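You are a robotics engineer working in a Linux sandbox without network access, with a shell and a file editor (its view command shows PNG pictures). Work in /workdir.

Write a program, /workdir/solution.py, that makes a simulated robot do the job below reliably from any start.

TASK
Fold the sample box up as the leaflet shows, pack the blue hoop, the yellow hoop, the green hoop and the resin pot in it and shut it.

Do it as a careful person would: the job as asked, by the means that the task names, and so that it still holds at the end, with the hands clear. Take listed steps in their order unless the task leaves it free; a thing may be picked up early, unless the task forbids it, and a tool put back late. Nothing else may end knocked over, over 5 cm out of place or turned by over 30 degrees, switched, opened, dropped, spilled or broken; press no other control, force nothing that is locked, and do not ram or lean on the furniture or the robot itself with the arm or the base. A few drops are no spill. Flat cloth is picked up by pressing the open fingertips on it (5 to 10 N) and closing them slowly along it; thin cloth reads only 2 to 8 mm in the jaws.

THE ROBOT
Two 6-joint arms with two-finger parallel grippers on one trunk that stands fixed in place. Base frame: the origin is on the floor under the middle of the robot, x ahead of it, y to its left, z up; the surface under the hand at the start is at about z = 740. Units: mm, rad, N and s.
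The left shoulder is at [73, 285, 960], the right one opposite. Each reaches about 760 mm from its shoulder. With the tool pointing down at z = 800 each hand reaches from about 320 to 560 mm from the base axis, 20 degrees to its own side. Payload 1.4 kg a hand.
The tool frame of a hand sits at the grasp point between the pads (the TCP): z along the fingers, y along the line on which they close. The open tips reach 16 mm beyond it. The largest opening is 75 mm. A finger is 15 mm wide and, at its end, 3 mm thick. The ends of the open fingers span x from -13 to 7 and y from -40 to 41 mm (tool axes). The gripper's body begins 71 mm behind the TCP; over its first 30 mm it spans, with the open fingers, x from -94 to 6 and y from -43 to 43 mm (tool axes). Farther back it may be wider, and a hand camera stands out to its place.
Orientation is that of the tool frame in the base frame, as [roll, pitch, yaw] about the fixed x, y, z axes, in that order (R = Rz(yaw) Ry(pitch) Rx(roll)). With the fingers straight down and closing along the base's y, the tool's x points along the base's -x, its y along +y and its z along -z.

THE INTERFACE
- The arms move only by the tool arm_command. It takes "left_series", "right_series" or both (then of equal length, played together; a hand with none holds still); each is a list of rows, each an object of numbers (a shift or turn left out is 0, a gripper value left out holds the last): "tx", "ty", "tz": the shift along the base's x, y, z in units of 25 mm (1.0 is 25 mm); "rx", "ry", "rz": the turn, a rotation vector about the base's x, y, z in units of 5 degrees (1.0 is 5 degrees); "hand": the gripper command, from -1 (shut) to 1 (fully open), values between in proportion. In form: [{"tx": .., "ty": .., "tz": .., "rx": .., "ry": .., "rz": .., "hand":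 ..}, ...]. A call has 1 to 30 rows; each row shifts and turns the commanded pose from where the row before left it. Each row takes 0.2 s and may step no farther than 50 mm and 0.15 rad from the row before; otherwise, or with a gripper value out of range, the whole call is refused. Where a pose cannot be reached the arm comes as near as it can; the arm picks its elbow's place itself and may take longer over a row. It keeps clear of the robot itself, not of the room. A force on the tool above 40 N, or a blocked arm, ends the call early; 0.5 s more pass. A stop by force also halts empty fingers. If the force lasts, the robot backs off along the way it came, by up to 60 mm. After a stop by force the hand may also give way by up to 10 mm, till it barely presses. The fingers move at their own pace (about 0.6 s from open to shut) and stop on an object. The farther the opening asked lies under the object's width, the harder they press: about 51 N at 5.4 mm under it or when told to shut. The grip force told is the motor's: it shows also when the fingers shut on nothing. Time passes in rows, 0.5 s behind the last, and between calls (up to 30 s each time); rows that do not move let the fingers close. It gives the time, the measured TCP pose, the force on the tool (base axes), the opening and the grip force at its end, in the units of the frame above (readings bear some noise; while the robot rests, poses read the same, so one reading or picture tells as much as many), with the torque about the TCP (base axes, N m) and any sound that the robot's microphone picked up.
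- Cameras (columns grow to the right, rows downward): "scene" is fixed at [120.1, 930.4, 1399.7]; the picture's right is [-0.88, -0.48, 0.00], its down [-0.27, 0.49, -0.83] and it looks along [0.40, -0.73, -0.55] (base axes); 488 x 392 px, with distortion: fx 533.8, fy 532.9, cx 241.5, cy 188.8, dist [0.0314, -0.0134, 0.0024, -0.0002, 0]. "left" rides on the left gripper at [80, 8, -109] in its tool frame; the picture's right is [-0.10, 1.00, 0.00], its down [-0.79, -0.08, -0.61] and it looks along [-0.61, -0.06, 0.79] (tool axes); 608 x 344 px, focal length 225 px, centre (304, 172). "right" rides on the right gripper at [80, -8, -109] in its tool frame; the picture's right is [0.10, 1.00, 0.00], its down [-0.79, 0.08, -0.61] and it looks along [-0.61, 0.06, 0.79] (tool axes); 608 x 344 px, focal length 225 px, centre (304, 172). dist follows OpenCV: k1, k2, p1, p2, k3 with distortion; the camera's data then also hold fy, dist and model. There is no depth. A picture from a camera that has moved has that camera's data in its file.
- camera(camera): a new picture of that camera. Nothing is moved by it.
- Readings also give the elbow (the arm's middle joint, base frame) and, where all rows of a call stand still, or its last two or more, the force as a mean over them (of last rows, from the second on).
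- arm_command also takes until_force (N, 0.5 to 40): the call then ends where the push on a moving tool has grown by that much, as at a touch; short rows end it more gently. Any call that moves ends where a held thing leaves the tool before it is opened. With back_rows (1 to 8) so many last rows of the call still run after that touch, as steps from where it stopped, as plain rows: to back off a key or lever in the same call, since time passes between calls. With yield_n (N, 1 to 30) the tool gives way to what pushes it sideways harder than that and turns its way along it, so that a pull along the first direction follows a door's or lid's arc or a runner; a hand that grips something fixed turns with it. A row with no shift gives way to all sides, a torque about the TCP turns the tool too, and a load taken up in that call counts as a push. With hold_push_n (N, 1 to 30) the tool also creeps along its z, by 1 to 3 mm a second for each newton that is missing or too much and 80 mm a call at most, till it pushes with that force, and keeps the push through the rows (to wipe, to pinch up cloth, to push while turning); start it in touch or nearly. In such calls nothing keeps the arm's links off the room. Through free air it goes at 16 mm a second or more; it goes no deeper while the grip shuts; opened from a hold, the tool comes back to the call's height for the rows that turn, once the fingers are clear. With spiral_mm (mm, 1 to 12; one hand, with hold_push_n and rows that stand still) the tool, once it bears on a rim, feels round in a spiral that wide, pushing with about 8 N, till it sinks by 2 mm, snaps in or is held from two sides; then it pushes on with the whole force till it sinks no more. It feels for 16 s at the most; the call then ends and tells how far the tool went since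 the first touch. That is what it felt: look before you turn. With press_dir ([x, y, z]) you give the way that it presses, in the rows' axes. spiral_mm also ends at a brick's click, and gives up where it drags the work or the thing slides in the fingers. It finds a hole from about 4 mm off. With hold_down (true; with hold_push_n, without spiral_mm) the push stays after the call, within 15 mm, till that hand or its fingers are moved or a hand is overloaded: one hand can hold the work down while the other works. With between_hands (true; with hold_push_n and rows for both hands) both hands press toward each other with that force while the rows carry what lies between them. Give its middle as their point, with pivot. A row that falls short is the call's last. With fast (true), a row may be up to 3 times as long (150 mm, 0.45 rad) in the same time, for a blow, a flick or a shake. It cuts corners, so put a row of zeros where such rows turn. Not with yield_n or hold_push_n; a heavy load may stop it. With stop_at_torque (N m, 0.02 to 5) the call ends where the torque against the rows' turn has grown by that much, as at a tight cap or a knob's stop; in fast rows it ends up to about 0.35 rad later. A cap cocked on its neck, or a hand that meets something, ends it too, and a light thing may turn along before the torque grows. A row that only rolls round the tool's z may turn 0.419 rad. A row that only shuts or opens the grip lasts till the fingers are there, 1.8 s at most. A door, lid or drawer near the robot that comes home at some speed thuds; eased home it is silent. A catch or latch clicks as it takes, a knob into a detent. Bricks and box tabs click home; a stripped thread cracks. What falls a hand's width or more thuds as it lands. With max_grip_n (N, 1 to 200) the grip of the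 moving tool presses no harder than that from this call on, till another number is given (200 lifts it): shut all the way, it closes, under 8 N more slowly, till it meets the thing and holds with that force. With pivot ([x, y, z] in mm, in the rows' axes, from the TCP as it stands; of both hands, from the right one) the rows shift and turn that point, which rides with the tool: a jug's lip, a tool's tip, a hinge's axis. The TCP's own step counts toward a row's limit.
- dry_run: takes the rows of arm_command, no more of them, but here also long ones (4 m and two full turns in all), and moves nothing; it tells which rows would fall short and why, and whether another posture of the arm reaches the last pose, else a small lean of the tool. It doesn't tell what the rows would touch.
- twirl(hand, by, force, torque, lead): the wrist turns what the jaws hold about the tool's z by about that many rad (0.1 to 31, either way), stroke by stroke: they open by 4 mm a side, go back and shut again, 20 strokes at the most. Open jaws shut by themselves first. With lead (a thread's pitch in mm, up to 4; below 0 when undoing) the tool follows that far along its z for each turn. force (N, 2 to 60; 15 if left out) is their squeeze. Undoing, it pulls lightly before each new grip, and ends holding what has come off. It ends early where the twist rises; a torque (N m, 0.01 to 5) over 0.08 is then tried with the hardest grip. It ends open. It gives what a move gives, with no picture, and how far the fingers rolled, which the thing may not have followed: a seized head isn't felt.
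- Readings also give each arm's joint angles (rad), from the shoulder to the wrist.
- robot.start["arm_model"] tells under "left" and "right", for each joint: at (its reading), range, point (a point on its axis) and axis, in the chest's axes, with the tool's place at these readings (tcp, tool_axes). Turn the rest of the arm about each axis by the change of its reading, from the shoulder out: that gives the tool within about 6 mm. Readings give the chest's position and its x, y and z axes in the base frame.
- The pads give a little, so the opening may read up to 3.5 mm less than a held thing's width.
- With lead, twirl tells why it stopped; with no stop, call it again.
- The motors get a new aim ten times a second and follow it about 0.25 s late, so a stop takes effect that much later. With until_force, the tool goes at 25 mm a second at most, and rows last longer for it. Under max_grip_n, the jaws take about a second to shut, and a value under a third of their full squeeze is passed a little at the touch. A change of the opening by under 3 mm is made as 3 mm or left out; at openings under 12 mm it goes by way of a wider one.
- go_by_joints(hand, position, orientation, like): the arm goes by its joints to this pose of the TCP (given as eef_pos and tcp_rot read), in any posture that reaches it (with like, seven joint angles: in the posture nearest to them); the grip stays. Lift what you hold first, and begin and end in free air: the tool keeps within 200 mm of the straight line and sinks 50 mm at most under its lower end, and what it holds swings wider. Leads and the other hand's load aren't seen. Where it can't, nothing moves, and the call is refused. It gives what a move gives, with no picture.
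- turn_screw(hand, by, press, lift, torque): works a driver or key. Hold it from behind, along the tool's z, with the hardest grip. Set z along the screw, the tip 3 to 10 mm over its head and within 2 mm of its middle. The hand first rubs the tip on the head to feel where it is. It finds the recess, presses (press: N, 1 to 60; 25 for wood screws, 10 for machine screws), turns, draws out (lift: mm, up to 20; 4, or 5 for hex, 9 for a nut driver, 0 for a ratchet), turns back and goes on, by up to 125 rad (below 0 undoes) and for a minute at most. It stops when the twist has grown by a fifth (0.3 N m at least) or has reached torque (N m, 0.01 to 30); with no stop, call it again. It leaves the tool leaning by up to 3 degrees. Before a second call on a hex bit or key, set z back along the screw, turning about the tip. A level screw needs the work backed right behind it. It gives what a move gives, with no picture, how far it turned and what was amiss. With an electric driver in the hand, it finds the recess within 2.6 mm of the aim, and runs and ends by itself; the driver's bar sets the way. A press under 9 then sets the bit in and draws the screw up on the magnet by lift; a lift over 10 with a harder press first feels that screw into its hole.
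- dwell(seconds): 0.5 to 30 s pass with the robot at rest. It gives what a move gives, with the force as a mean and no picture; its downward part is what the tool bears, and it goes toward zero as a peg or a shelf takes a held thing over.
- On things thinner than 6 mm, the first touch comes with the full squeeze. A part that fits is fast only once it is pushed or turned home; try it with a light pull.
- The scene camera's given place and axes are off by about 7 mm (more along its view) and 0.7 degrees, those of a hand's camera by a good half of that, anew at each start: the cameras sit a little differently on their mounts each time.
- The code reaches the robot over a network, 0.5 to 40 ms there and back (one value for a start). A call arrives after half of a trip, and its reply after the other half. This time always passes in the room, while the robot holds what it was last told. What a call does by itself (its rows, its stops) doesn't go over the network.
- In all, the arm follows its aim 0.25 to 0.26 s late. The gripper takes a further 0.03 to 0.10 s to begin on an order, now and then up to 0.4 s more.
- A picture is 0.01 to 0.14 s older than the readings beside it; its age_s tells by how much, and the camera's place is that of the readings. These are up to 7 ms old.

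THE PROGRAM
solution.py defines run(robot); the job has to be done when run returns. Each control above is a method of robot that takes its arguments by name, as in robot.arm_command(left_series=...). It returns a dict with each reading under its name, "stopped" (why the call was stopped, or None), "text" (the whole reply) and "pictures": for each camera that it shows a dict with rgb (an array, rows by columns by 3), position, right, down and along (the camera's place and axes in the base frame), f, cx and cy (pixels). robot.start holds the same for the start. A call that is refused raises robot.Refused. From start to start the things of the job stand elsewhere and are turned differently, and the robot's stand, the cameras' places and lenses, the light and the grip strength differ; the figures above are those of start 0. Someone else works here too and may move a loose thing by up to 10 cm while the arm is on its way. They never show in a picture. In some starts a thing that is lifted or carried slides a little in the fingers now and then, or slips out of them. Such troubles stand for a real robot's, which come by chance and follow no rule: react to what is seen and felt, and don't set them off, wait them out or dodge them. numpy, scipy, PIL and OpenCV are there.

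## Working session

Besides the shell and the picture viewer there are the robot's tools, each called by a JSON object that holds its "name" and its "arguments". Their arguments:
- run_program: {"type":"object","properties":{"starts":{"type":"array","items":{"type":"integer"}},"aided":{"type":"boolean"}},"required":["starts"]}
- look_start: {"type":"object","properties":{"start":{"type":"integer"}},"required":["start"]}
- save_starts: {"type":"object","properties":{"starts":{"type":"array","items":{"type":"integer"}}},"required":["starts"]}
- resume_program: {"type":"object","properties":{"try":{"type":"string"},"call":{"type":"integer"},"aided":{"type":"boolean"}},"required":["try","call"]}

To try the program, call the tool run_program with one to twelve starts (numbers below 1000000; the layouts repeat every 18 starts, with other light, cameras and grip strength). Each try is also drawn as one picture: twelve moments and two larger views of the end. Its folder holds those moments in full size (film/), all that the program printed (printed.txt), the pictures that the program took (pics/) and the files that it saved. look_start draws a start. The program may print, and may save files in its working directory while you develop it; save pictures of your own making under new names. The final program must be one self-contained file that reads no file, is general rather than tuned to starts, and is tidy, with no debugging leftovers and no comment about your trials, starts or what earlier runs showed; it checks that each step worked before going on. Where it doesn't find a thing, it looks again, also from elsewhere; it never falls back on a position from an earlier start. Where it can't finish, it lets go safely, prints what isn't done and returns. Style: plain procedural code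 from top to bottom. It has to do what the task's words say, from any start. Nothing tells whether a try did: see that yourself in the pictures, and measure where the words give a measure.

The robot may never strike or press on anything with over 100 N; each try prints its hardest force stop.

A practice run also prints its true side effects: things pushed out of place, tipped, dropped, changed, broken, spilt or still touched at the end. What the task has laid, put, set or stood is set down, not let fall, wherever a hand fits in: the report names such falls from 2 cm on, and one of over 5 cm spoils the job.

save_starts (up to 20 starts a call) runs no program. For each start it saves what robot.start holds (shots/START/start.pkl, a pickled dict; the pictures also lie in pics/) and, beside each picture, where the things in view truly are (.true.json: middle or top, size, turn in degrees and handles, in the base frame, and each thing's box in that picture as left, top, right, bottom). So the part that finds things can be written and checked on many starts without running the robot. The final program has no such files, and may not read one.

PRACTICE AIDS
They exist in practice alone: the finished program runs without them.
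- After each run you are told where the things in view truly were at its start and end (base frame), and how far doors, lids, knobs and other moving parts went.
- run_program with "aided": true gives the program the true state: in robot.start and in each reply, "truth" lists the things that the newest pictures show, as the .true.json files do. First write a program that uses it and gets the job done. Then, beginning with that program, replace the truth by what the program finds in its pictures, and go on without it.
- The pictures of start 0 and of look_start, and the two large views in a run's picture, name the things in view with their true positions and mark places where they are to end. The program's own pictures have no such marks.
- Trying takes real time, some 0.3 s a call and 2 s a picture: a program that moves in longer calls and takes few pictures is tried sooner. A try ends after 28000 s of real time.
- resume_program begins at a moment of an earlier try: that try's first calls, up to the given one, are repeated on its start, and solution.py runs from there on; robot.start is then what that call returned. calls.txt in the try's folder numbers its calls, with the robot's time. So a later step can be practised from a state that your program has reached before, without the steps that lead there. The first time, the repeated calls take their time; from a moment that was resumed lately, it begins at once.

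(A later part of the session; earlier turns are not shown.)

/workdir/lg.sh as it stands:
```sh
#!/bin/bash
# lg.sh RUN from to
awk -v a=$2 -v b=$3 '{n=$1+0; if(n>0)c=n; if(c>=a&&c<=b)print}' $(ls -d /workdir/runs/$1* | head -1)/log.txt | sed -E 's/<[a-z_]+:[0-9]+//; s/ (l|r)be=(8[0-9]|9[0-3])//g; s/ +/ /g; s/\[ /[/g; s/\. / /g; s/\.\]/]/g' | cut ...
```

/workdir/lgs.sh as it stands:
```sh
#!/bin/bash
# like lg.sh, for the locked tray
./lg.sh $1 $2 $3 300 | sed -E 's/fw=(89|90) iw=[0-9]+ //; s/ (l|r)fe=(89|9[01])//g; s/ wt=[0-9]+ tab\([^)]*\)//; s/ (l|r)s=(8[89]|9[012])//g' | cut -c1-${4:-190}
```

```bash
cd /workdir; ls runs | tail -3; nproc; uptime; ./lg.sh 094_start1 243 280 230
```

```text
093_start0
094_start1
094_start5
2
 11:28:13 up 1 day,  1:56,  0 users,  load average: 0.00, 0.00, 0.00
243 498s travel:328 R 10 [74.2 -59.1 142.9] e [1.3 0.7 0.4] F [-2 -2 0] o74.5 g0 | lfe=88 ls=85 rfe=-36 rs=84 
244 LOOK r observe:869 True 222 1.00 [420.1 124.9 -19.2] err [-0.8 -0.9 0.4]/88
CHOOSE plan_ear:1228<<lambda>:1272 2 left (np.float64(-35.08561988301231), -1, 0, 90)
CHOOSE plan_ear:1232<<lambda>:1272 12 left (1, 0)
CHOOSE plan_ear:1228<<lambda>:1272 45 right (np.float64(-35.08561988301231), -1, 15, 45)
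CHOOSE plan_ear:1232<<lambda>:1272 12 right (1, 0)
245 503s travel:328 R 14 [-104.4 -113.7 75 ] e [-0.6 -0.3 0.6] F [0 0 1] o50.5 g0 | lfe=88 ls=85 rfe=-36 rs=84 
246 506s travel:328 L 11 [93 50 75] e [-3.3 -0.9 3.1] F [-2 -0 -0] o0.0 g36 | lfe=88 ls=85 rfe=-36 rs=84 
247 507s touch:352 L 5 [93 50 11.9] e [0.6 -2.7 -1.2] F [1 -1 1] o0.0 g36 | lfe=88 ls=85 rfe=-36 rs=84 
248 508s touch:353 L 5 [93 50 -2.1] e [2.4 -1.2 8.6] F [3 0 0] o0.0 g36 | lfe=88 ls=85 rfe=-36 rs=84 
249 510s press:1118 L 5 [93 50 6.4] e [2.2 -0.9 -1.4] F [1 -0 5] o0.0 g36 | lfe=88 ls=85 rfe=-36 rs=84 left hand out of reach, approached as far as the arm can: row 2 (row 2: the arm would meet the other arm; short by 4.0 mm and 0
250 511s twist_ear:1241 R 5 [-104.4 -113.7 23.4] e [0.8 3.7 1.4] F [1 1 0] o56.5 g0 | lfe=88 ls=85 rfe=-36 rs=84 
251 515s grip:207 R 1 [-104.4 -113.7 23.4] e [1 7 1.4] F [-0 1 1] o3.3 g26 | lfe=88 ls=85 rfe=-37 rs=90 
252 520s twist_ear:1243 R 22 [-111.4 -76.2 24.3] e [0.6 1.8 0.6] F [-1 -1 1] o2.5 g21 | lfe=88 ls=85 rfe=14 rs=84 
253 521s grip:207 R 1 [-111.4 -76.2 24.3] e [-0.7 -1.5 -0.3] F [-1 -2 1] o39.5 g0 | lfe=88 ls=85 rfe=5 rs=84 
254 522s twist_ear:1245 R 3 [-111.4 -76.2 79.3] e [1.9 1.5 -1.1] F [0 0 -1] o39.5 g0 | lfe=88 ls=85 rfe=5 rs=84 
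255 523s travel:328 R 4 [-122.2 -131 75 ] e [-1.9 -0.2 0.1] F [1 2 0] o56.5 g0 | lfe=88 ls=85 rfe=5 rs=84 
256 525s sweep_ear:1252 R 4 [-122.2 -126.8 27.3] e [0.4 -1.1 -0.7] F [-0 -1 0] o56.5 g0 | lfe=88 ls=85 rfe=5 rs=84 
257 528s sweep_ear:1253 R 15 [-76.4 -84.6 32.3] e [-1.6 1.7 1.5] F [-2 -2 1] o56.6 g0 | lfe=88 ls=85 rfe=90 rs=92 
258 531s sweep_ear:1254 R 12 [-38.3 -84.1 31.4] e [-16.3 -1.8 8.8] F [-5 -3 8] o13.6 g8 | lfe=88 ls=84 rfe=105 rs=92 
259 535s sweep_ear:1256 R 14 [-99.1 -76.4 31.2] e [0.7 2.1 -0.4] F [1 3 -1] o42.5 g0 | lfe=88 ls=84 rfe=57 rs=92 
260 537s sweep_ear:1258 R 11 [-26 -76 31.3] e [-3.6 -8.4 12.2] F [4 -7 22] o42.9 g2 | lfe=88 ls=84 rfe=55 rs=70 
261 540s sweep_ear:1259 R 12 [-26 -72 31.3] e [-8.9 -13.1 1.1] F [0 1 3] o42.7 g1 | lfe=88 ls=84 rfe=55 rs=41 
262 542s sweep_ear:1260 R 4 [-26 -72 76.3] e [-1.5 2.6 1 ] F [0 -0 -1] o42.5 g0 | lfe=88 ls=84 rfe=55 rs=65 
263 544s let_go:360 L 6 [101.3 52.8 75 ] e [-1.3 3.8 -3.8] F [1 1 -1] o0.0 g36 | lfe=88 ls=84 rfe=55 rs=65 
264 544s rise:334 L 2 [101.3 52.8 110 ] e [1.4 2.3 -3.1] F [1 1 -1] o0.0 g36 | lfe=88 ls=84 rfe=55 rs=65 
265 547s travel:328 L 12 [-181 154.1 190 ] e [0.8 0.1 -1.1] F [1 -0 0] o0.0 g36 | lfe=88 ls=84 rfe=55 rs=65 
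266 550s travel:328 R 7 [-27.1 -40.7 145.6] e [-0.6 1 2.7] F [-1 -3 0] o75.0 g0 | lfe=88 ls=84 rfe=55 rs=65 
267 LOOK r observe:869 True 236 1.00 [437.8 132.3 -21.6] err [-0.2 -3.3 0.1] rfe=51/55
CHOOSE plan_ear:1228<<lambda>:1272 36 left (np.float64(51.01179546458174), -1, 0, 90)
CHOOSE plan_ear:1232<<lambda>:1272 10 left (1, 5)
CHOOSE plan_ear:1228<<lambda>:1272 38 right (np.float64(51.01179546458174), 1, 5, 90)
CHOOSE plan_ear:1232<<lambda>:1272 10 right (1, 5)
268 553s travel:328 R 8 [-120.9 -123.9 75 ] e [-0.4 1 -1 ] F [0 3 -1] o50.0 g0 | lfe=88 ls=84 rfe=55 rs=65 
269 555s travel:328 L 8 [0 50 75] e [-4.4 -3.5 -0.8] F [-1 -0 -0] o0.0 g36 | lfe=88 ls=84 rfe=55 rs=65 
270 556s touch:352 L 5 [0 50 12.6] e [0.1 -2.6 0.1] F [0 -0 1] o0.0 g36 | lfe=88 ls=84 rfe=55 rs=65 
271 558s touch:353 L 5 [0 50 -1.4] e [1.5 -0.7 6.6] F [0 -0 4] o0.0 g36 | lfe=88 ls=84 rfe=55 rs=65 
272 560s press:1118 L 5 [0 50 5.2] e [-1.3 -0.5 -4.1] F [-4 0 27] o0.0 g36 | lfe=88 ls=84 rfe=55 rs=65 
273 561s travel:328 l [-4 -0 26] R 1 [-124.4 -131 75 ] e [1 -0.1 -2.3] F [1 2 -1] o56.0 g0 | lfe=88 ls=84 rfe=55 rs=65 
274 562s sweep_ear:1252 l [-5 -0 27] R 4 [-120.9 -126.8 27.3] e [-0.6 -2 -1 ] F [-0 -0 0] o56.0 g0 | lfe=88 ls=84 rfe=55 rs=65 
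275 566s sweep_ear:1253 l [-3 0 28] R 15 [-75.1 -84.6 32.3] e [0.4 2 1 ] F [-1 -1 1] o56.1 g0 | lfe=88 ls=84 rfe=104 rs=73 
276 569s sweep_ear:1254 l [-5 0 27] R 12 [-37.2 -84.1 31.4] e [-2.5 -1.6 1 ] F [-2 -3 1] o10.6 g0 | lfe=88 ls=84 rfe=170 rs=86 
277 570s sweep_ear:1256 l [-4 -0 28] R 14 [-97.8 -76.4 31.2] e [45 -1.5 1.1] F [0 0 1] o32.8 g0 | lfe=88 ls=84 rfe=139 rs=80 right hand out of reach, approached as far as the arm can: row 5 (row 5: the arm would meet the other arm
ERR 277 File "box.py", line 1256, in sweep_ear go(hand, way, step=6) File "box.py", line 284, in go drive({hand: way}, **options) File "box.py", line 275, in drive raise RuntimeError(f'the arm was held up ({stop or "out of reach"}
278 572s grip:207 l [-4 -0 25] R 1 [-52.8 -77.9 32.4] e [-0.3 0.1 -0.2] F [-2 -3 1] o44.8 g0 | lfe=88 ls=84 rfe=134 rs=80 
279 573s withdraw:371 l [-4 0 26] R 5 [-55.4 -77.2 92.3] e [0.2 -3.6 -49.9] F [0 0 -0] o44.8 g0 | lfe=88 ls=84 rfe=128 rs=76 right hand out of reach, approached as far as the arm can: row 2 (row 2: the arm would meet the other arm
FAILED fold_ears the arm was held up (out of reach)
```

```bash
cd /workdir && ./lg.sh 094_start5 306 402 200 | sed -E 's/ (l|r)be=[0-9]+//g'
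```

```text
306 607s travel:328 R 6 [-147.1 -15.1 54.2] e [0.4 -7.4 -2.6] F [0 3 -0] o69.2 g0 | lfe=89 ls=84 rfe=82 rs=83 wt=11 
307 608s touch:352 R 4 [-144.7 3.8 10.6] e [0.1 2.4 0.8] F [-0 -2 -0] o69.2 g0 | lfe=89 ls=84 rfe=82 rs=83 wt=11 
308 610s touch:353 R 5 [-144.7 3.8 -3.4] e [1.2 1.2 7.3] F [-0 -3 1] o69.2 g0 | lfe=89 ls=84 rfe=82 rs=83 wt=11 
309 611s compass_pass:969 R 4 [-144.7 3.8 3.9] e [-1.3 -0.9 -4.7] F [2 -4 22] o68.8 g0 | lfe=89 ls=84 rfe=82 rs=83 wt=11 
310 612s compass_pass:971 R 1 [-141.2 3.8 4.1] e [-2.8 -0.9 -5 ] F [-2 -1 20] o59.7 g5 | lfe=89 ls=84 rfe=82 rs=83 wt=11 
311 613s grip:207 R 1 [-141.2 3.8 4.1] e [-2.6 -0.8 -5 ] F [-2 -2 20] o57.8 g8 | lfe=89 ls=84 rfe=82 rs=83 wt=11 
312 615s compass_pass:979 R 7 [-138.6 3.8 7.7] e [-5.9 -3.8 -7.5] F [-2 -2 24] o55.9 g14 | iw=4 lfe=89 ls=84 rfe=82 rs=83 wt=16 
313 617s compass_pass:979 R 5 [-135 3.8 15.9] e [-4.7 -1.2 -5.7] F [-2 -1 23] o54.7 g6 | iw=11 lfe=89 ls=84 rfe=82 rs=83 wt=29 
314 619s compass_pass:979 R 5 [-130.1 3.8 22.6] e [-5.6 -1.5 -6.3] F [-3 -1 19] o49.8 g0 | iw=2 lfe=92 ls=86 rfe=82 rs=83 wt=24 
315 622s compass_pass:983 R 9 [-135 3.8 12.3] e [-7.8 -0.6 -3 ] F [-1 1 14] o52.8 g0 | iw=1 lfe=89 ls=84 rfe=82 rs=83 wt=15 
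316 624s compass_pass:986 R 8 [-127.3 -13.3 58.9] e [-1.4 0.2 -2.9] F [1 3 -0] o60.0 g0 | iw=1 lfe=89 ls=84 rfe=82 rs=83 wt=15 
317 625s travel:328 R 4 [-84.2 3.8 150 ] e [0.9 4 -2.5] F [-2 -2 -0] o74.9 g0 | iw=1 lfe=89 ls=84 rfe=82 rs=83 wt=15 
318 LOOK r observe:869 True 159 1.00 [414.1 87 -19 ] err [-0.8 0.8 -0.3] wt=15/15
319 627s travel:328 R 5 [-142.2 -15.1 54.1] e [-2.5 -7.4 -0.8] F [1 2 -2] o74.9 g0 | iw=1 lfe=89 ls=84 rfe=82 rs=83 wt=15 
320 628s touch:352 R 4 [-139.9 3.8 10.5] e [0.7 1.6 1.6] F [0 -2 0] o74.9 g0 | iw=1 lfe=89 ls=84 rfe=82 rs=83 wt=15 
321 630s touch:353 R 5 [-139.9 3.8 -3.5] e [0.6 3.5 7.4] F [-1 -3 1] o74.9 g0 | iw=1 lfe=89 ls=84 rfe=82 rs=83 wt=15 
322 631s compass_pass:969 R 4 [-139.9 3.8 3.9] e [-1.4 1.5 -4.6] F [1 -3 21] o74.9 g0 | iw=1 lfe=89 ls=84 rfe=82 rs=83 wt=15 
323 632s compass_pass:971 R 1 [-136.8 3.8 4 ] e [-2.4 1.3 -4.9] F [-1 -3 19] o67.6 g5 | iw=1 lfe=89 ls=84 rfe=82 rs=83 wt=15 
324 633s grip:207 R 1 [-136.8 3.8 4 ] e [-2.5 1.3 -4.8] F [-2 -0 18] o66.1 g7 | iw=1 lfe=89 ls=84 rfe=82 rs=83 wt=15 
325 635s compass_pass:979 R 7 [-134.9 3.8 7.9] e [-5.4 -1 -6.7] F [-2 -1 24] o63.8 g12 | iw=4 lfe=89 ls=84 rfe=82 rs=83 wt=21 
326 637s compass_pass:979 R 5 [-130.4 3.8 17 ] e [-4.7 0.7 -6.2] F [-1 1 22] o59.3 g4 | iw=12 lfe=89 ls=84 rfe=82 rs=83 wt=37 
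327 638s compass_pass:979 R 5 [-123.4 3.8 23.4] e [-6.2 1 -6.5] F [-5 -1 19] o51.7 g1 | iw=15 lfe=101 ls=90 rfe=82 rs=83 wt=52 
328 640s compass_pass:983 R 9 [-129.8 3.8 12.9] e [-9.8 1 -2.7] F [-2 1 13] o55.9 g7 | iw=5 lfe=89 ls=84 rfe=82 rs=83 wt=27 
329 643s compass_pass:986 R 8 [-122.3 -13.3 59.5] e [-0.4 1.8 -2.3] F [2 3 -1] o65.7 g0 | iw=3 lfe=89 ls=84 rfe=82 rs=83 wt=24 
330 644s travel:328 R 4 [-84.2 3.8 150 ] e [1.8 4.8 -1 ] F [-1 -3 -1] o74.5 g0 | iw=3 lfe=89 ls=84 rfe=82 rs=83 wt=24 
331 LOOK r observe:869 True 151 1.00 [416.2 86.2 -17.7] err [-0.7 -1.1 0 ] wt=26/24
CHOOSE carry:1063 0 left (1, 0, 1, 0)
332 648s travel:328 R 14 [15.7 -431.9 190 ] e [-2.3 -1.2 1.5] F [1 0 -1] o74.5 g0 | iw=3 lfe=89 ls=84 rfe=82 rs=83 wt=24 
333 650s travel:328 L 8 [-0 88.9 75 ] e [-1.2 -0.3 -2.4] F [-3 -1 1] o42.6 g0 | iw=3 lfe=89 ls=84 rfe=82 rs=83 wt=24 
334 651s carry:1067 L 4 [-0 88.9 29 ] e [-2.2 -0.7 0.4] F [-0 0 1] o42.6 g0 | iw=3 lfe=89 ls=84 rfe=82 rs=83 wt=24 
335 655s grip:207 L 1 [-0 88.9 29 ] e [0.4 -0.8 -1.6] F [1 -0 2] o2.7 g19 | iw=3 lfe=89 ls=90 rfe=82 rs=83 wt=24 
336 656s carry:1069 L 2 [31.2 80.6 29 ] e [-0.7 -1.2 -0 ] F [-2 1 -0] o2.7 g19 | iw=3 lfe=89 ls=89 rfe=82 rs=83 wt=24 
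337 657s grip:207 L 1 [31.2 80.6 29 ] e [-2.9 -1 0.7] F [-1 0 0] o38.4 g0 | iw=3 lfe=89 ls=84 rfe=82 rs=83 wt=24 
338 658s carry:1071 L 3 [31.2 80.6 79 ] e [-0.1 0.3 -1.7] F [1 -0 -1] o38.4 g0 | iw=3 lfe=89 ls=84 rfe=82 rs=83 wt=24 
339 661s travel:328 L 15 [26.2 24.6 185.6] e [-0.5 -0.3 -0.7] F [1 0 -1] o74.5 g0 | iw=3 lfe=89 ls=84 rfe=82 rs=83 wt=24 
340 LOOK l observe:869 True 272 0.99 [441.6 70.9 -19.7] err [2.3 -1.9 0 ]
CHOOSE plan_roll:1328 3 left (-1,)
CHOOSE plan_roll:1328 1135 right (-1,)
341 666s travel:328 L 17 [-184.3 -51.5 75 ] e [-4.6 1.5 -6.7] F [2 0 -0] o50.5 g0 | iw=3 lfe=89 ls=84 rfe=82 rs=83 wt=24 
342 669s travel:328 R 12 [20 -45 75] e [1.9 -1.3 -1.3] F [-2 -2 0] o0.0 g44 | iw=3 lfe=89 ls=84 rfe=82 rs=83 wt=24 
343 670s touch:352 R 5 [20 -45 12.8] e [-1.6 0.6 -0.1] F [-0 -0 1] o0.0 g44 | iw=3 lfe=89 ls=84 rfe=82 rs=83 wt=24 
344 672s touch:353 R 5 [20 -45 -1.2] e [0.3 3 4.7] F [-2 -1 1] o0.0 g44 | iw=3 lfe=89 ls=84 rfe=82 rs=82 wt=24 
345 674s press:1118 R 5 [20 -45 3.5] e [-2.5 -1.9 -8 ] F [1 -3 25] o0.0 g44 | iw=3 lfe=89 ls=84 rfe=82 rs=80 wt=24 
346 675s roll_front_wall:1363 L 3 [-184.3 -51.5 23 ] e [0.6 0.6 -2.1] F [0 0 0] o0.0 g43 r [1 -3 24] | iw=3 lfe=89 ls=84 rfe=82 rs=80 wt=24 
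347 676s roll_front_wall:1364 L 1 [-178.6 -57.1 10.3] e [-0.7 -0.4 -1.5] F [-1 1 1] o0.0 g43 r [1 -4 24] | iw=3 lfe=89 ls=84 rfe=82 rs=80 wt=24 
348 680s roll_front_wall:1366 L 18 [-125.4 -57.1 57.1] e [-3.6 -1.1 -0.8] F [-1 1 -2] o0.0 g43 r [1 -3 25] | fw=16 iw=12 lfe=89 ls=84 rfe=82 rs=80 wt=54 
349 684s roll_front_wall:1366 L 15 [-64.9 -57 61.2] e [-2.3 -2.5 1.6] F [-3 1 4] o54.7 g0 r [1 -3 25] | fw=89 iw=11 lfe=94 ls=84 rfe=98 rs=80 wt=51 
350 687s roll_front_wall:1366 L 13 [-59.5 -57 24.9] e [-5.5 -6 11.9] F [4 8 18] o31.5 g14 r [-0 -0 25] | fw=89 iw=105 lfe=90 ls=84 rfe=89 rs=83 wt=27 tab(-29.8,23.2) 
351 689s roll_front_wall:1366 L 4 [-65 -57 22.1] e [2.8 -6.2 10.3] F [-2 5 10] o24.7 g11 r [-0 0 23] | fw=89 iw=107 lfe=89 ls=85 rfe=89 rs=85 wt=35 tab(-35.3,16.5) 
352 690s grip:207 L 1 [-65 -57 22.1] e [0.1 -5.8 10.2] F [-2 6 12] o18.2 g42 r [0 0 22] | fw=89 iw=113 lfe=90 ls=86 rfe=90 rs=86 wt=40 tab(-42.2,11.1) 
353 691s bear_down:1339 L 1 [-65 -57 19.6] e [-3.9 -6.1 10.3] F [-5 6 14] o9.9 g15 r [-0 2 22] | fw=90 iw=122 lfe=90 ls=87 rfe=90 rs=87 wt=53 tab(-59.1,4.2) 
354 692s bear_down:1339 L 1 [-65 -57 17.6] e [-3.2 -6.8 11 ] F [-1 -1 -0] o10.3 g11 r [1 0 6] | fw=90 iw=122 lfe=90 ls=88 rfe=90 rs=88 wt=53 tab(-59.5,4.2) stopped in row 1 (left hand): the held thing
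355 694s renew_push:292 R 5 [21.5 -37.5 1.3] e [-2.2 -4.8 -8.1] F [0 1 28] o0.0 g44 | fw=90 iw=121 lfe=90 ls=88 rfe=90 rs=88 wt=54 tab(-59.8,4.0) 
356 694s bear_down:1339 L 1 [-68.2 -63.8 24.6] e [-0.3 -0.4 3 ] F [-1 3 8] o9.9 g8 r [1 2 28] | fw=90 iw=121 lfe=90 ls=88 rfe=90 rs=88 wt=55 tab(-60.3,3.9) 
357 695s bear_down:1339 L 1 [-68.2 -63.8 21.3] e [-1.1 -1 5.3] F [-1 5 10] o9.9 g8 r [-1 0 28] | fw=90 iw=120 lfe=90 ls=88 rfe=90 rs=88 wt=56 tab(-60.8,3.7) 
358 696s bear_down:1339 L 1 [-68.2 -63.8 18.6] e [-1.2 -1.5 6.4] F [-0 4 11] o9.9 g8 r [-0 2 27] | fw=90 iw=120 lfe=90 ls=88 rfe=90 rs=88 wt=58 tab(-61.4,3.6) 
359 696s bear_down:1339 L 1 [-68.2 -63.8 15.9] e [-1.3 -2 7.7] F [-2 6 15] o9.5 g7 r [0 2 26] | fw=90 iw=120 lfe=90 ls=88 rfe=90 rs=88 wt=58 tab(-61.3,3.6) 
360 697s bear_down:1339 L 1 [-68.2 -63.8 14.1] e [-1.5 -1.9 9 ] F [-3 5 18] o9.5 g6 r [-0 1 27] | fw=90 iw=119 lfe=90 ls=88 rfe=90 rs=88 wt=59 tab(-61.6,3.5) 
361 698s bear_down:1339 L 1 [-68.2 -63.8 12.8] e [-1.7 -2.2 9.8] F [-2 6 21] o9.1 g6 r [0 1 27] | fw=90 iw=119 lfe=90 ls=88 rfe=90 rs=88 wt=59 tab(-61.9,3.4) 
362 699s bear_down:1339 L 1 [-68.2 -63.8 11.8] e [-1.9 -2 9.7] F [-2 4 24] o9.1 g6 r [0 1 27] | fw=90 iw=117 lfe=90 ls=88 rfe=90 rs=88 wt=62 tab(-62.2,3.1) 
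363 700s grip:207 L 1 [-68.2 -63.8 11.8] e [-1.6 -0.9 7 ] F [-3 0 26] o12.9 g0 r [0 1 27] | fw=90 iw=108 lfe=90 ls=88 rfe=90 rs=88 wt=69 tab(-60.3,2.5) 
364 701s bear_down:1339 L 1 [-68.2 -63.8 10.8] e [-1.6 -0.8 7.8] F [-3 1 27] o12.9 g0 r [1 1 28] | fw=90 iw=108 lfe=90 ls=88 rfe=90 rs=88 wt=69 tab(-60.2,2.5) 
365 701s bear_down:1339 L 1 [-68.2 -63.8 9.8] e [-1.6 -0.7 8.5] F [-3 1 27] o12.9 g0 r [0 1 28] | fw=90 iw=108 lfe=90 ls=88 rfe=90 rs=88 wt=69 tab(-60.3,2.4) 
366 702s bear_down:1339 L 1 [-68.2 -63.8 8.8] e [-1.6 -0.9 9.3] F [-5 0 30] o12.9 g0 r [1 0 28] | fw=91 iw=108 lfe=90 ls=88 rfe=90 rs=88 wt=69 tab(-60.3,2.4) 
367 704s seat_tabs:1350 L 4 [-65 -57 22.1] e [-1.1 -1.6 0.7] F [3 -2 -2] o12.9 g2 r [-1 -1 27] | fw=90 iw=113 lfe=90 ls=88 rfe=90 rs=88 wt=59 tab(-57.0,3.9) 
368 705s grip:207 L 1 [-65 -57 22.1] e [-2.6 -1.3 0.9] F [3 -3 -3] o8.7 g10 r [-1 -0 28] | fw=90 iw=119 lfe=90 ls=88 rfe=90 rs=88 wt=60 tab(-62.7,3.3) 
369 706s bear_down:1339 L 1 [-65 -57 18.1] e [-3 -1.6 2.6] F [-3 0 7] o8.7 g11 r [0 0 27] | fw=90 iw=119 lfe=90 ls=88 rfe=90 rs=88 wt=60 tab(-62.7,3.3) 
370 707s bear_down:1339 L 1 [-65 -57 14.4] e [-4.1 -3.7 5.6] F [-2 3 11] o9.1 g11 r [1 -0 27] | fw=90 iw=119 lfe=90 ls=88 rfe=90 rs=88 wt=61 tab(-62.7,3.3) 
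371 707s bear_down:1339 L 1 [-65 -57 11.4] e [-4.2 -4 8.1] F [-2 4 15] o9.1 g10 r [1 -1 27] | fw=90 iw=119 lfe=90 ls=88 rfe=90 rs=88 wt=61 tab(-62.7,3.3) 
372 709s bear_down:1339 L 1 [-65 -57 9.2] e [-4.5 -4.8 9.1] F [-4 6 16] o8.4 g57 r [1 -1 27] | fw=90 iw=119 lfe=90 ls=88 rfe=90 rs=88 wt=61 tab(-62.7,3.3) 
373 709s bear_down:1339 L 1 [-65 -57 7.3] e [-4.6 -4.7 10.7] F [-5 7 20] o8.4 g57 r [0 -0 26] | fw=90 iw=119 lfe=90 ls=88 rfe=90 rs=88 wt=61 tab(-62.7,3.3) 
374 710s bear_down:1339 L 1 [-65 -57 6] e [-4.7 -4.5 11.6] F [-4 7 23] o8.4 g57 r [-0 -0 27] | fw=90 iw=119 lfe=90 ls=88 rfe=90 rs=88 wt=61 tab(-62.7,3.3) 
375 711s bear_down:1339 L 1 [-65 -57 5] e [-4.8 -4.5 12.3] F [-3 8 25] o8.4 g57 r [-0 -0 27] | fw=90 iw=119 lfe=90 ls=88 rfe=90 rs=88 wt=61 tab(-62.7,3.3) 
376 712s bear_down:1339 L 1 [-65 -57 4] e [-4.9 -4.6 13.2] F [-3 8 26] o8.4 g57 r [1 -0 27] | fw=90 iw=119 lfe=90 ls=88 rfe=90 rs=88 wt=61 tab(-62.7,3.3) 
377 712s grip:207 L 1 [-65 -57 4] e [-2.1 -1.4 7.6] F [-3 0 22] o13.3 g0 r [0 0 27] | fw=90 iw=106 lfe=90 ls=88 rfe=90 rs=88 wt=69 tab(-57.9,2.6) 
378 713s bear_down:1339 L 1 [-65 -57 2.1] e [-2.2 -1.1 8.6] F [-5 -0 26] o13.3 g0 r [-0 1 28] | fw=90 iw=106 lfe=90 ls=88 rfe=90 rs=88 wt=69 tab(-57.9,2.6) 
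379 714s bear_down:1339 L 1 [-65 -57 0.9] e [-2.3 -0.8 9.3] F [-5 -0 28] o13.3 g0 r [1 0 27] | fw=90 iw=105 lfe=90 ls=88 rfe=90 rs=88 wt=69 tab(-57.8,2.6) 
380 715s bear_down:1339 L 1 [-65 -57 -0.1] e [-2.8 -0.6 8.9] F [-5 -0 30] o13.3 g0 r [1 1 27] | fw=90 iw=105 lfe=90 ls=88 rfe=90 rs=88 wt=69 tab(-57.8,2.6) 
381 716s bear_down:1339 L 1 [-65 -57 -1.1] e [-3.3 -0.5 8.9] F [-4 -0 31] o13.3 g0 r [0 1 27] | fw=90 iw=105 lfe=90 ls=88 rfe=90 rs=88 wt=69 tab(-57.9,2.6) 
382 716s bear_down:1339 L 1 [-65 -57 -2.1] e [-4 -0.5 8.6] F [-5 -0 30] o13.3 g0 r [0 1 27] | fw=90 iw=105 lfe=90 ls=88 rfe=90 rs=88 wt=69 tab(-57.8,2.6) 
383 717s bear_down:1339 L 1 [-65 -57 -3.1] e [-4.3 -0.9 8.7] F [-6 -0 32] o13.3 g0 r [0 -0 26] | fw=90 iw=105 lfe=90 ls=88 rfe=90 rs=88 wt=69 tab(-57.8,2.6) 
384 719s seat_tabs:1350 L 6 [-65 -57 22.1] e [-1.2 1.1 -3.1] F [1 -2 -4] o12.9 g2 r [-0 -2 26] | fw=90 iw=113 lfe=90 ls=88 rfe=90 rs=88 wt=60 tab(-57.5,3.7) 
385 720s grip:207 L 1 [-65 -57 22.1] e [-2.3 1.1 -2.4] F [0 0 -2] o9.5 g4 r [-1 -1 28] | fw=90 iw=119 lfe=90 ls=88 rfe=90 rs=88 wt=60 tab(-62.2,3.3) 
386 721s bear_down:1339 L 1 [-65 -57 18.1] e [-2.6 0.7 -0 ] F [-3 1 5] o9.5 g4 r [-1 -0 27] | fw=90 iw=119 lfe=90 ls=88 rfe=90 rs=88 wt=60 tab(-62.2,3.3) 
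387 722s bear_down:1339 L 1 [-65 -57 14.1] e [-3.3 -0.8 2 ] F [-2 1 6] o9.5 g4 r [-0 -1 27] | fw=90 iw=119 lfe=90 ls=88 rfe=90 rs=88 wt=61 tab(-62.6,3.3) 
388 723s bear_down:1339 L 1 [-65 -57 10.1] e [-3.6 -1.3 4.1] F [-3 2 12] o9.5 g3 r [2 1 27] | fw=90 iw=118 lfe=90 ls=88 rfe=90 rs=88 wt=61 tab(-62.5,3.3) 
389 723s bear_down:1339 L 1 [-65 -57 7] e [-4 -1.3 6 ] F [-3 2 20] o9.5 g4 r [0 0 26] | fw=90 iw=116 lfe=90 ls=88 rfe=90 rs=88 wt=63 tab(-62.5,3.1) 
390 724s bear_down:1339 L 1 [-65 -57 5.3] e [-4.1 -1.3 6.9] F [-4 2 23] o9.5 g5 r [1 1 26] | fw=90 iw=114 lfe=90 ls=88 rfe=90 rs=88 wt=65 tab(-62.4,2.8) 
391 725s bear_down:1339 L 1 [-65 -57 4.3] e [-4 -1.3 7.7] F [-3 1 22] o9.5 g4 r [1 0 27] | fw=90 iw=112 lfe=90 ls=88 rfe=90 rs=88 wt=67 tab(-62.5,2.6) 
392 726s bear_down:1339 L 1 [-65 -57 3] e [-4.1 -0.6 8.1] F [-5 2 26] o9.5 g5 r [1 1 27] | fw=90 iw=109 lfe=90 ls=88 rfe=90 rs=88 wt=71 tab(-62.5,2.1) 
393 726s bear_down:1339 L 1 [-65 -57 2] e [-4.2 -0.7 8.7] F [-4 1 28] o9.5 g5 r [1 -0 25] | fw=90 iw=105 lfe=90 ls=89 rfe=90 rs=88 wt=75 tab(-62.4,1.7) 
394 727s grip:207 L 1 [-65 -57 2] e [-3.4 1.4 5.4] F [-6 -1 27] o12.2 g0 r [1 1 27] | fw=91 iw=99 lfe=90 ls=89 rfe=90 rs=89 wt=80 tab(-61.6,1.2) heard: click, click 
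395 728s seat_tabs:1350 L 5 [-65 -57 22.1] e [-1.4 1.3 -1.5] F [0 0 -2] o12.5 g0 r [-0 -1 28] | fw=90 iw=99 lfe=90 ls=89 rfe=90 rs=89 wt=80 tab(-61.6,1.3) 
396 729s grip:207 L 1 [-65 -57 22.1] e [-1.2 1.2 -0.8] F [1 -0 -1] o29.6 g0 r [-0 -1 27] | fw=90 iw=99 lfe=90 ls=89 rfe=90 rs=89 wt=80 tab(-61.6,1.3) 
397 731s rise:334 L 4 [-65 -57 110] e [1.7 -0.3 -1.4] F [0 0 -1] o29.6 g0 r [-0 -1 28] | fw=90 iw=99 lfe=90 ls=89 rfe=90 rs=89 wt=80 tab(-61.6,1.3) 
398 734s let_go:360 R 11 [18.9 -39.6 75 ] e [-5.5 -2.6 -5.1] F [0 -0 -0] o0.0 g44 | fw=90 iw=99 lfe=90 ls=89 rfe=90 rs=89 wt=80 tab(-61.6,1.3) 
399 735s rise:334 R 2 [18.9 -39.6 110 ] e [-0.2 -1.5 -2.9] F [2 2 -0] o0.0 g44 | fw=90 iw=99 lfe=90 ls=89 rfe=90 rs=89 wt=80 tab(-61.6,1.3) 
400 738s travel:328 R 12 [1.6 -425.1 190 ] e [4.6 -1.8 -2.3] F [1 -0 1] o0.0 g44 | fw=90 iw=99 lfe=90 ls=89 rfe=90 rs=89 wt=80 tab(-61.6,1.3) 
401 739s travel:328 L 3 [-32.4 25.2 145.6] e [3.7 0.9 -2 ] F [-2 -1 0] o74.5 g0 | fw=90 iw=99 lfe=90 ls=89 rfe=90 rs=89 wt=80 tab(-61.6,1.3) 
402 LOOK l observe:869 True 211 1.00 [436.9 68.6 -20.7] err [-1.5 -2.1 -1 ] wt=90/80 iw=90/99/83
SAVED roll_front_wall call 402 07:30 739s [436.9 68.6 -20.7] fw=90 iw=99 lfe=90 ls=89 rfe=90 rs=89 wt=80
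CHOOSE carry:1063 9 right (-1, 25, 1, -20)
```

```bash
cd /workdir; ls runs/094_start5/pics | wc -l; ls -la --time-style=full-iso runs/094_start5/*.pkl | awk '{print $7,$9}' | sed 's/\.[0-9]* runs.094_start5.//' | sort | awk 'NR%6==0' | tr '\n' ' '; echo; ./lgs.sh 094_start5 419 545 170 | grep -v -E "travel|touch:352"
```

```text
176
07:15:25look085.pkl 07:17:58look154.pkl 07:19:53set_sides_upright.pkl 07:26:15look292.pkl 07:30:23roll_front_wall.pkl 07:31:38look435.pkl 07:34:40look503.pkl 07:36:50look557.pkl 07:40:06look624.pkl 07:40:40spot644.pkl 07:41:24spot665.pkl 07:42:22pack.pkl 
419 LOOK r observe:869 True 218 1.00 [365.5 4.3 90.2] err [0.8 -0.8 0.9] wt=90/80 iw=90/99
SAVED bring_lid_within_reach call 419 07:31 775s [365.5 4.3 90.2] 
SAVED square_back_ears call 419 07:31 775s [365.5 4.3 90.2] 
CHOOSE fold:998 0 left (-1, 15, 0)
422 LOOK l observe:869 True 215 1.00 [363.6 5.6 88.9] err [-1.2 0.5 -0.5] wt=90/80 iw=90/99
425 788s touch:353 L 5 [191.1 102.9 -3.4] e [-0.9 -1.6 5.3] F [0 -0 6] o56.6 g0 | 
426 789s compass_pass:969 L 4 [191.1 102.9 1.8] e [1 2.9 -2.1] F [-1 -1 23] o56.2 g0 | 
427 790s compass_pass:971 L 1 [191.1 99.4 2 ] e [0.5 4.5 -2 ] F [-1 4 18] o50.2 g8 | 
428 791s grip:207 L 1 [191.1 99.4 2 ] e [0.5 4.6 -1.9] F [-2 3 17] o50.2 g7 | lw=1 
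429 792s compass_pass:979 L 7 [191.1 99.6 5.1] e [0.3 5.3 -1.8] F [-1 1 20] o49.8 g6 | lw=9 
430 794s compass_pass:979 L 5 [191.1 97.2 12.4] e [0.1 2.5 -2.5] F [-0 -0 14] o46.7 g6 | lw=30 
431 796s compass_pass:979 L 5 [191.1 92.1 17.8] e [1 2.2 -4.1] F [-0 1 12] o42.2 g0 | lw=9 
432 798s compass_pass:983 L 8 [191.1 95.3 10.2] e [-0.1 4.7 -1 ] F [-1 -1 9] o42.6 g0 | lw=9 
433 800s compass_pass:986 L 8 [204.1 84.7 57.5] e [-2.4 -3.5 -1.8] F [0 -1 -1] o51.7 g0 | lw=9 
435 LOOK l observe:869 True 213 1.00 [362.6 7 88.5] err [-2.2 1.9 -0.8] wt=90/80 iw=90/99 lw=13/9
438 806s touch:353 L 5 [191.1 91.4 -3.9] e [0.4 -0.7 6 ] F [-1 -2 4] o74.9 g0 | lw=9 
439 807s compass_pass:969 L 4 [191.1 91.4 2.1] e [0.7 3.3 -2.1] F [-0 -3 20] o74.5 g0 | lw=9 
440 808s compass_pass:971 L 1 [191.1 88.4 2.3] e [1 6.6 -2.4] F [0 3 21] o63.5 g14 | lw=9 
441 809s grip:207 L 1 [191.1 88.4 2.3] e [0.9 6.6 -2.4] F [0 3 21] o63.5 g14 | lw=9 
442 811s compass_pass:979 L 6 [191.1 85.2 5.1] e [2.3 11.7 -3.4] F [-1 2 25] o63.1 g10 | lw=18 
443 812s compass_pass:979 L 5 [191.1 80.9 13.8] e [1.2 7.4 -2.6] F [-0 0 15] o56.6 g6 | lw=46 
444 814s compass_pass:979 L 5 [191.1 72.2 18.7] e [1.6 5.4 -4.3] F [-0 4 7] o42.9 g0 | lw=19 
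445 816s compass_pass:983 L 8 [191.1 79.8 11.5] e [0.2 6.8 -1.5] F [-0 -0 9] o52.8 g0 | lw=19 
446 818s compass_pass:986 L 8 [204.1 70.8 59.1] e [-1.9 -0.8 -1 ] F [-0 -0 -1] o62.3 g0 | lw=19 
448 LOOK l observe:869 True 203 1.00 [368.2 3.4 86 ] err [-2.7 2.2 -0.3] wt=90/80 iw=90/99 lw=21/19
451 825s touch:353 L 5 [191.1 89.7 -3.9] e [-0.2 -0.3 5.9] F [-0 -1 6] o74.9 g0 | lw=19 
452 826s compass_pass:969 L 4 [191.1 89.7 2 ] e [0.9 3.9 -2.5] F [-0 -1 25] o74.9 g0 | lw=19 
453 827s compass_pass:971 L 1 [191.1 86.7 2.1] e [0.8 6.4 -2.6] F [-1 -0 20] o62.7 g6 | lw=18 
454 828s grip:207 L 1 [191.1 86.7 2.1] e [0.6 7.2 -2.5] F [-0 3 19] o60.8 g12 | lw=19 
455 830s compass_pass:979 L 6 [191.1 82 4.7] e [1.4 13.3 -3.6] F [1 2 26] o59.7 g7 | lw=27 
456 832s compass_pass:979 L 5 [191.1 77.7 11.6] e [0.5 11 -2.6] F [0 0 18] o52.4 g7 | lw=51 
457 833s compass_pass:979 L 4 [191.1 71.2 15.4] e [1.1 11.8 -2.9] F [0 2 10] o42.6 g2 | lw=64 
458 835s compass_pass:983 L 8 [191.1 79.5 8.6] e [0.7 14.2 -0.9] F [-0 0 14] o55.5 g0 | lw=32 
459 837s compass_pass:986 L 8 [204.1 75.4 56.9] e [-1.4 -2.1 -2.3] F [0 1 -2] o63.5 g0 | lw=32 
461 LOOK l observe:869 True 202 1.00 [369.8 1.4 84.9] err [-2.1 1.1 -0.4] wt=90/80 iw=90/99 lw=31/32
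464 844s touch:353 L 5 [191.1 86.6 -3.9] e [0.2 -0.8 5.8] F [0 0 0] o74.5 g0 | lw=32 
465 845s compass_pass:969 L 4 [191.1 86.6 1.9] e [0.8 4.5 -2.4] F [1 -2 23] o74.1 g0 | lw=32 
466 846s compass_pass:971 L 1 [191.1 83.5 2.1] e [1.2 6.3 -2.4] F [-1 1 20] o63.1 g10 | lw=32 
467 847s grip:207 L 1 [191.1 83.5 2.1] e [1.1 7.2 -2.7] F [1 3 23] o60.4 g12 | lw=32 
468 849s compass_pass:979 L 8 [191.1 76.5 7.5] e [1.1 10.7 -2.9] F [-1 1 22] o53.2 g0 | lw=57 
469 851s compass_pass:979 L 7 [191.1 68.2 16.2] e [1.2 8.2 -3.1] F [-0 2 12] o46.7 g0 | lw=84 
470 853s compass_pass:979 L 7 [191.1 60.8 14.3] e [0.6 8.3 -1.4] F [2 4 11] o33.1 g9 | lw=66 
471 855s compass_pass:979 L 6 [191.1 53.6 8.7] e [0.6 13.4 7.4] F [-0 -2 22] o23.9 g18 | lw=75 
472 859s compass_pass:983 L 15 [191.1 68.2 16.2] e [-1.2 2.5 -2.5] F [-2 -1 8] o45.2 g0 | lw=42 
473 861s compass_pass:986 L 8 [204.1 47 59.8] e [-1.3 -2.7 -1.5] F [-0 0 -0] o54.0 g0 | lw=42 
475 LOOK l observe:869 True 215 1.00 [390.5 -6 81.6] err [0.5 0.4 -0.7] wt=90/80 iw=90/99 lw=40/42
478 868s touch:353 L 5 [191.1 83 -3.8] e [0.4 -0.5 5.7] F [-1 1 3] o74.9 g0 | lw=42 
479 870s compass_pass:969 L 4 [191.1 83 1.8] e [1.5 4.2 -3.3] F [-1 -2 24] o74.5 g0 | lw=42 
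480 870s compass_pass:971 L 1 [191.1 79.9 2 ] e [1.7 7.3 -3.2] F [-1 3 23] o64.2 g6 | lw=42 
481 871s grip:207 L 1 [191.1 79.9 2 ] e [1.8 5.1 -3.3] F [-0 -1 20] o57.4 g3 | lw=53 
482 873s compass_pass:979 L 8 [191.1 72 7.4] e [1.8 9.4 -3.8] F [-1 0 23] o51.3 g0 | lw=73 
483 875s compass_pass:979 L 7 [191.1 65.6 17 ] e [1.4 5.7 -3.9] F [0 2 13] o47.5 g0 | lw=94 
484 877s compass_pass:979 L 7 [191.1 58 14.8] e [1.9 7.8 -4.5] F [0 5 12] o31.9 g0 | lw=116 
485 879s compass_pass:979 L 7 [191.1 50 8.2] e [1.2 6.8 -3.8] F [0 -0 13] o12.5 g0 | lw=152 
486 883s compass_pass:983 L 16 [191.1 65.6 17 ] e [0.2 4.2 -2.4] F [-0 -2 9] o48.6 g0 | lw=82 
487 885s compass_pass:986 L 8 [204.1 43.7 60.3] e [-0.2 -3.2 -2.8] F [-1 3 1] o55.9 g0 | lw=80 
489 LOOK l observe:869 True 205 1.00 [397.4 -8.6 81.7] err [0.3 0.6 -0.6] wt=90/80 iw=90/99 lw=81/80
492 892s touch:353 L 5 [191.1 67.9 -0.4] e [-0.2 -1.9 4.2] F [-0 1 2] o65.0 g0 | lw=80 
493 893s compass_pass:969 L 4 [191.1 67.9 3.8] e [0.5 0.6 -2.4] F [-1 2 19] o64.6 g0 | lw=80 
494 895s compass_pass:979 L 8 [191.1 61.8 14.7] e [-0.1 -1.5 -3.8] F [-0 -3 21] o57.4 g0 | lw=98 
495 897s compass_pass:979 L 7 [191.1 54.9 16 ] e [-0.5 -1.8 -3.8] F [-1 -4 22] o47.1 g0 | lw=114 
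496 899s compass_pass:979 L 7 [191.1 46.3 9.3] e [0.8 1.3 -3 ] F [-0 -3 19] o25.8 g0 | lw=149 
497 901s compass_pass:979 L 6 [191.1 43.1 3.5] e [-0.1 7.1 -2 ] F [-1 -3 22] o16.0 g0 | lw=172 
498 905s compass_pass:983 L 18 [191.1 57.1 20.5] e [-2 -1 -3.1] F [2 14 23] o54.7 g0 | lw=100 
499 907s compass_pass:986 L 8 [204.1 30.6 61 ] e [-7.8 -64.5 -34.9] F [-0 4 0] o64.6 g0 | lw=94 
501 LOOK l observe:869 True 264 1.00 [413.2 -14.6 77.8] err [0.9 0.3 -0.5] wt=90/80 iw=90/99 lw=93/94
CHOOSE fold:998 34 left (1, 20, 0)
503 LOOK l observe:869 True 197 1.00 [413.5 -12.5 78.3] err [1.2 2.3 -0 ] wt=90/80 iw=90/99
506 916s touch:353 L 5 [191.2 -102.9 -3.1] e [-1.1 8.7 14.9] F [0 2 1] o56.6 g0 | lw=94 
507 918s let_go:360 L 5 [190.1 -94.2 75 ] e [-4.2 -40.3 -0.4] F [-0 4 -1] o56.6 g0 | lw=94 
509 LOOK l observe:869 False 103 0.51 [413.5 -12.5 78.3] err [9.2 5.5 1 ] wt=90/80 iw=90/99 rw=18/-0
511 LOOK l observe:873 True 172 1.00 [406.4 -16.9 77.1] err [2.1 1.2 -0.2] wt=90/80 iw=90/99 rw=18/-0
514 928s touch:353 L 5 [191.2 -90.6 -3.5] e [-4.2 1 15.8] F [-0 3 0] o74.5 g0 | lw=94 
515 930s let_go:360 L 5 [187.1 -89.6 75 ] e [-2.5 0.6 1.4] F [-0 3 -0] o74.5 g0 | lw=94 
517 LOOK l observe:869 True 192 0.95 [390.1 -13.9 76.9] err [-14.3 4.1 0.6] wt=90/80 iw=90/99 rw=37/-0
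520 935s touch:353 L 5 [191.2 -84.4 -3.5] e [-0.6 -1.4 9.3] F [1 3 -0] o74.5 g0 | lw=94 
521 937s compass_pass:969 L 4 [191.2 -84.4 5.8] e [-0.8 -0.8 -5.2] F [0 3 17] o74.5 g0 | lw=94 
522 938s compass_pass:971 L 1 [191.2 -81.2 5.9] e [-0.6 -7.2 -5.1] F [-0 1 11] o61.9 g0 | lw=94 
523 938s grip:207 L 1 [191.2 -81.2 5.9] e [-0.5 -9 -5.1] F [1 -1 9] o54.0 g0 | lw=94 
524 940s compass_pass:979 L 8 [191.2 -71.1 10.9] e [0.9 -10.7 -7 ] F [-1 -4 14] o46.7 g0 | lw=94 
525 942s compass_pass:979 L 7 [191.2 -66.2 20.1] e [1.5 5.1 -10.9] F [0 -2 14] o45.2 g0 | lw=94 
526 944s compass_pass:979 L 7 [191.2 -59.2 18.8] e [2.8 7.3 -11.8] F [0 -1 13] o33.8 g0 | lw=94 
527 946s compass_pass:979 L 7 [191.2 -50.9 12.3] e [2.5 10.4 -13.9] F [-1 -4 12] o11.8 g0 | lw=94 
528 950s compass_pass:983 L 16 [191.2 -66.2 20.1] e [1.1 5.3 -8.5] F [1 -0 8] o46.7 g0 | lw=94 
529 952s compass_pass:986 L 8 [208.3 -45.8 62.6] e [-1.9 -0.2 -0.9] F [1 -1 -0] o54.0 g0 | lw=94 
531 LOOK l observe:869 True 212 1.00 [384.8 -12.9 78.9] err [-1.4 1.5 0.6] wt=90/80 iw=90/99 rw=4/0
534 960s touch:353 L 5 [191.2 -102.9 -3.1] e [-0.2 -0.5 5.2] F [0 1 2] o55.9 g0 | lw=94 
535 961s compass_pass:969 L 4 [191.2 -102.9 2.1] e [0.6 1.1 -4.4] F [-0 2 20] o55.9 g0 | lw=94 
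536 962s compass_pass:971 L 1 [191.2 -99.4 2.3] e [-0.4 -0.6 -3.5] F [0 -4 16] o50.2 g10 | lw=94 
537 963s grip:207 L 1 [191.2 -99.4 2.3] e [-0.4 -0.6 -3.5] F [1 -3 17] o50.2 g10 | lw=94 
538 965s compass_pass:979 L 7 [191.2 -99.5 5.3] e [1.3 3.7 -6.4] F [-0 -3 23] o49.8 g8 | lw=94 rw=9 
539 967s compass_pass:979 L 5 [191.2 -97 12.6] e [1 6.7 -8.2] F [-0 0 23] o46.7 g10 | lw=94 rw=30 
540 968s compass_pass:979 L 5 [191.2 -91.8 18 ] e [2.8 6.7 -10.7] F [-1 -2 17] o42.2 g2 | lw=94 rw=47 
541 970s compass_pass:983 L 8 [191.2 -95.3 10.5] e [1.5 -1.1 -4.3] F [0 1 14] o42.6 g6 | lw=94 rw=24 
542 972s compass_pass:986 L 8 [208.3 -85.1 56.5] e [1.2 -0.8 -2.7] F [-1 -2 -0] o52.1 g0 | lw=94 rw=21 
544 LOOK l observe:869 True 215 1.00 [385.3 -13.4 79.2] err [0.1 1.1 -0.2] wt=90/80 iw=90/99 rw=20/21
```

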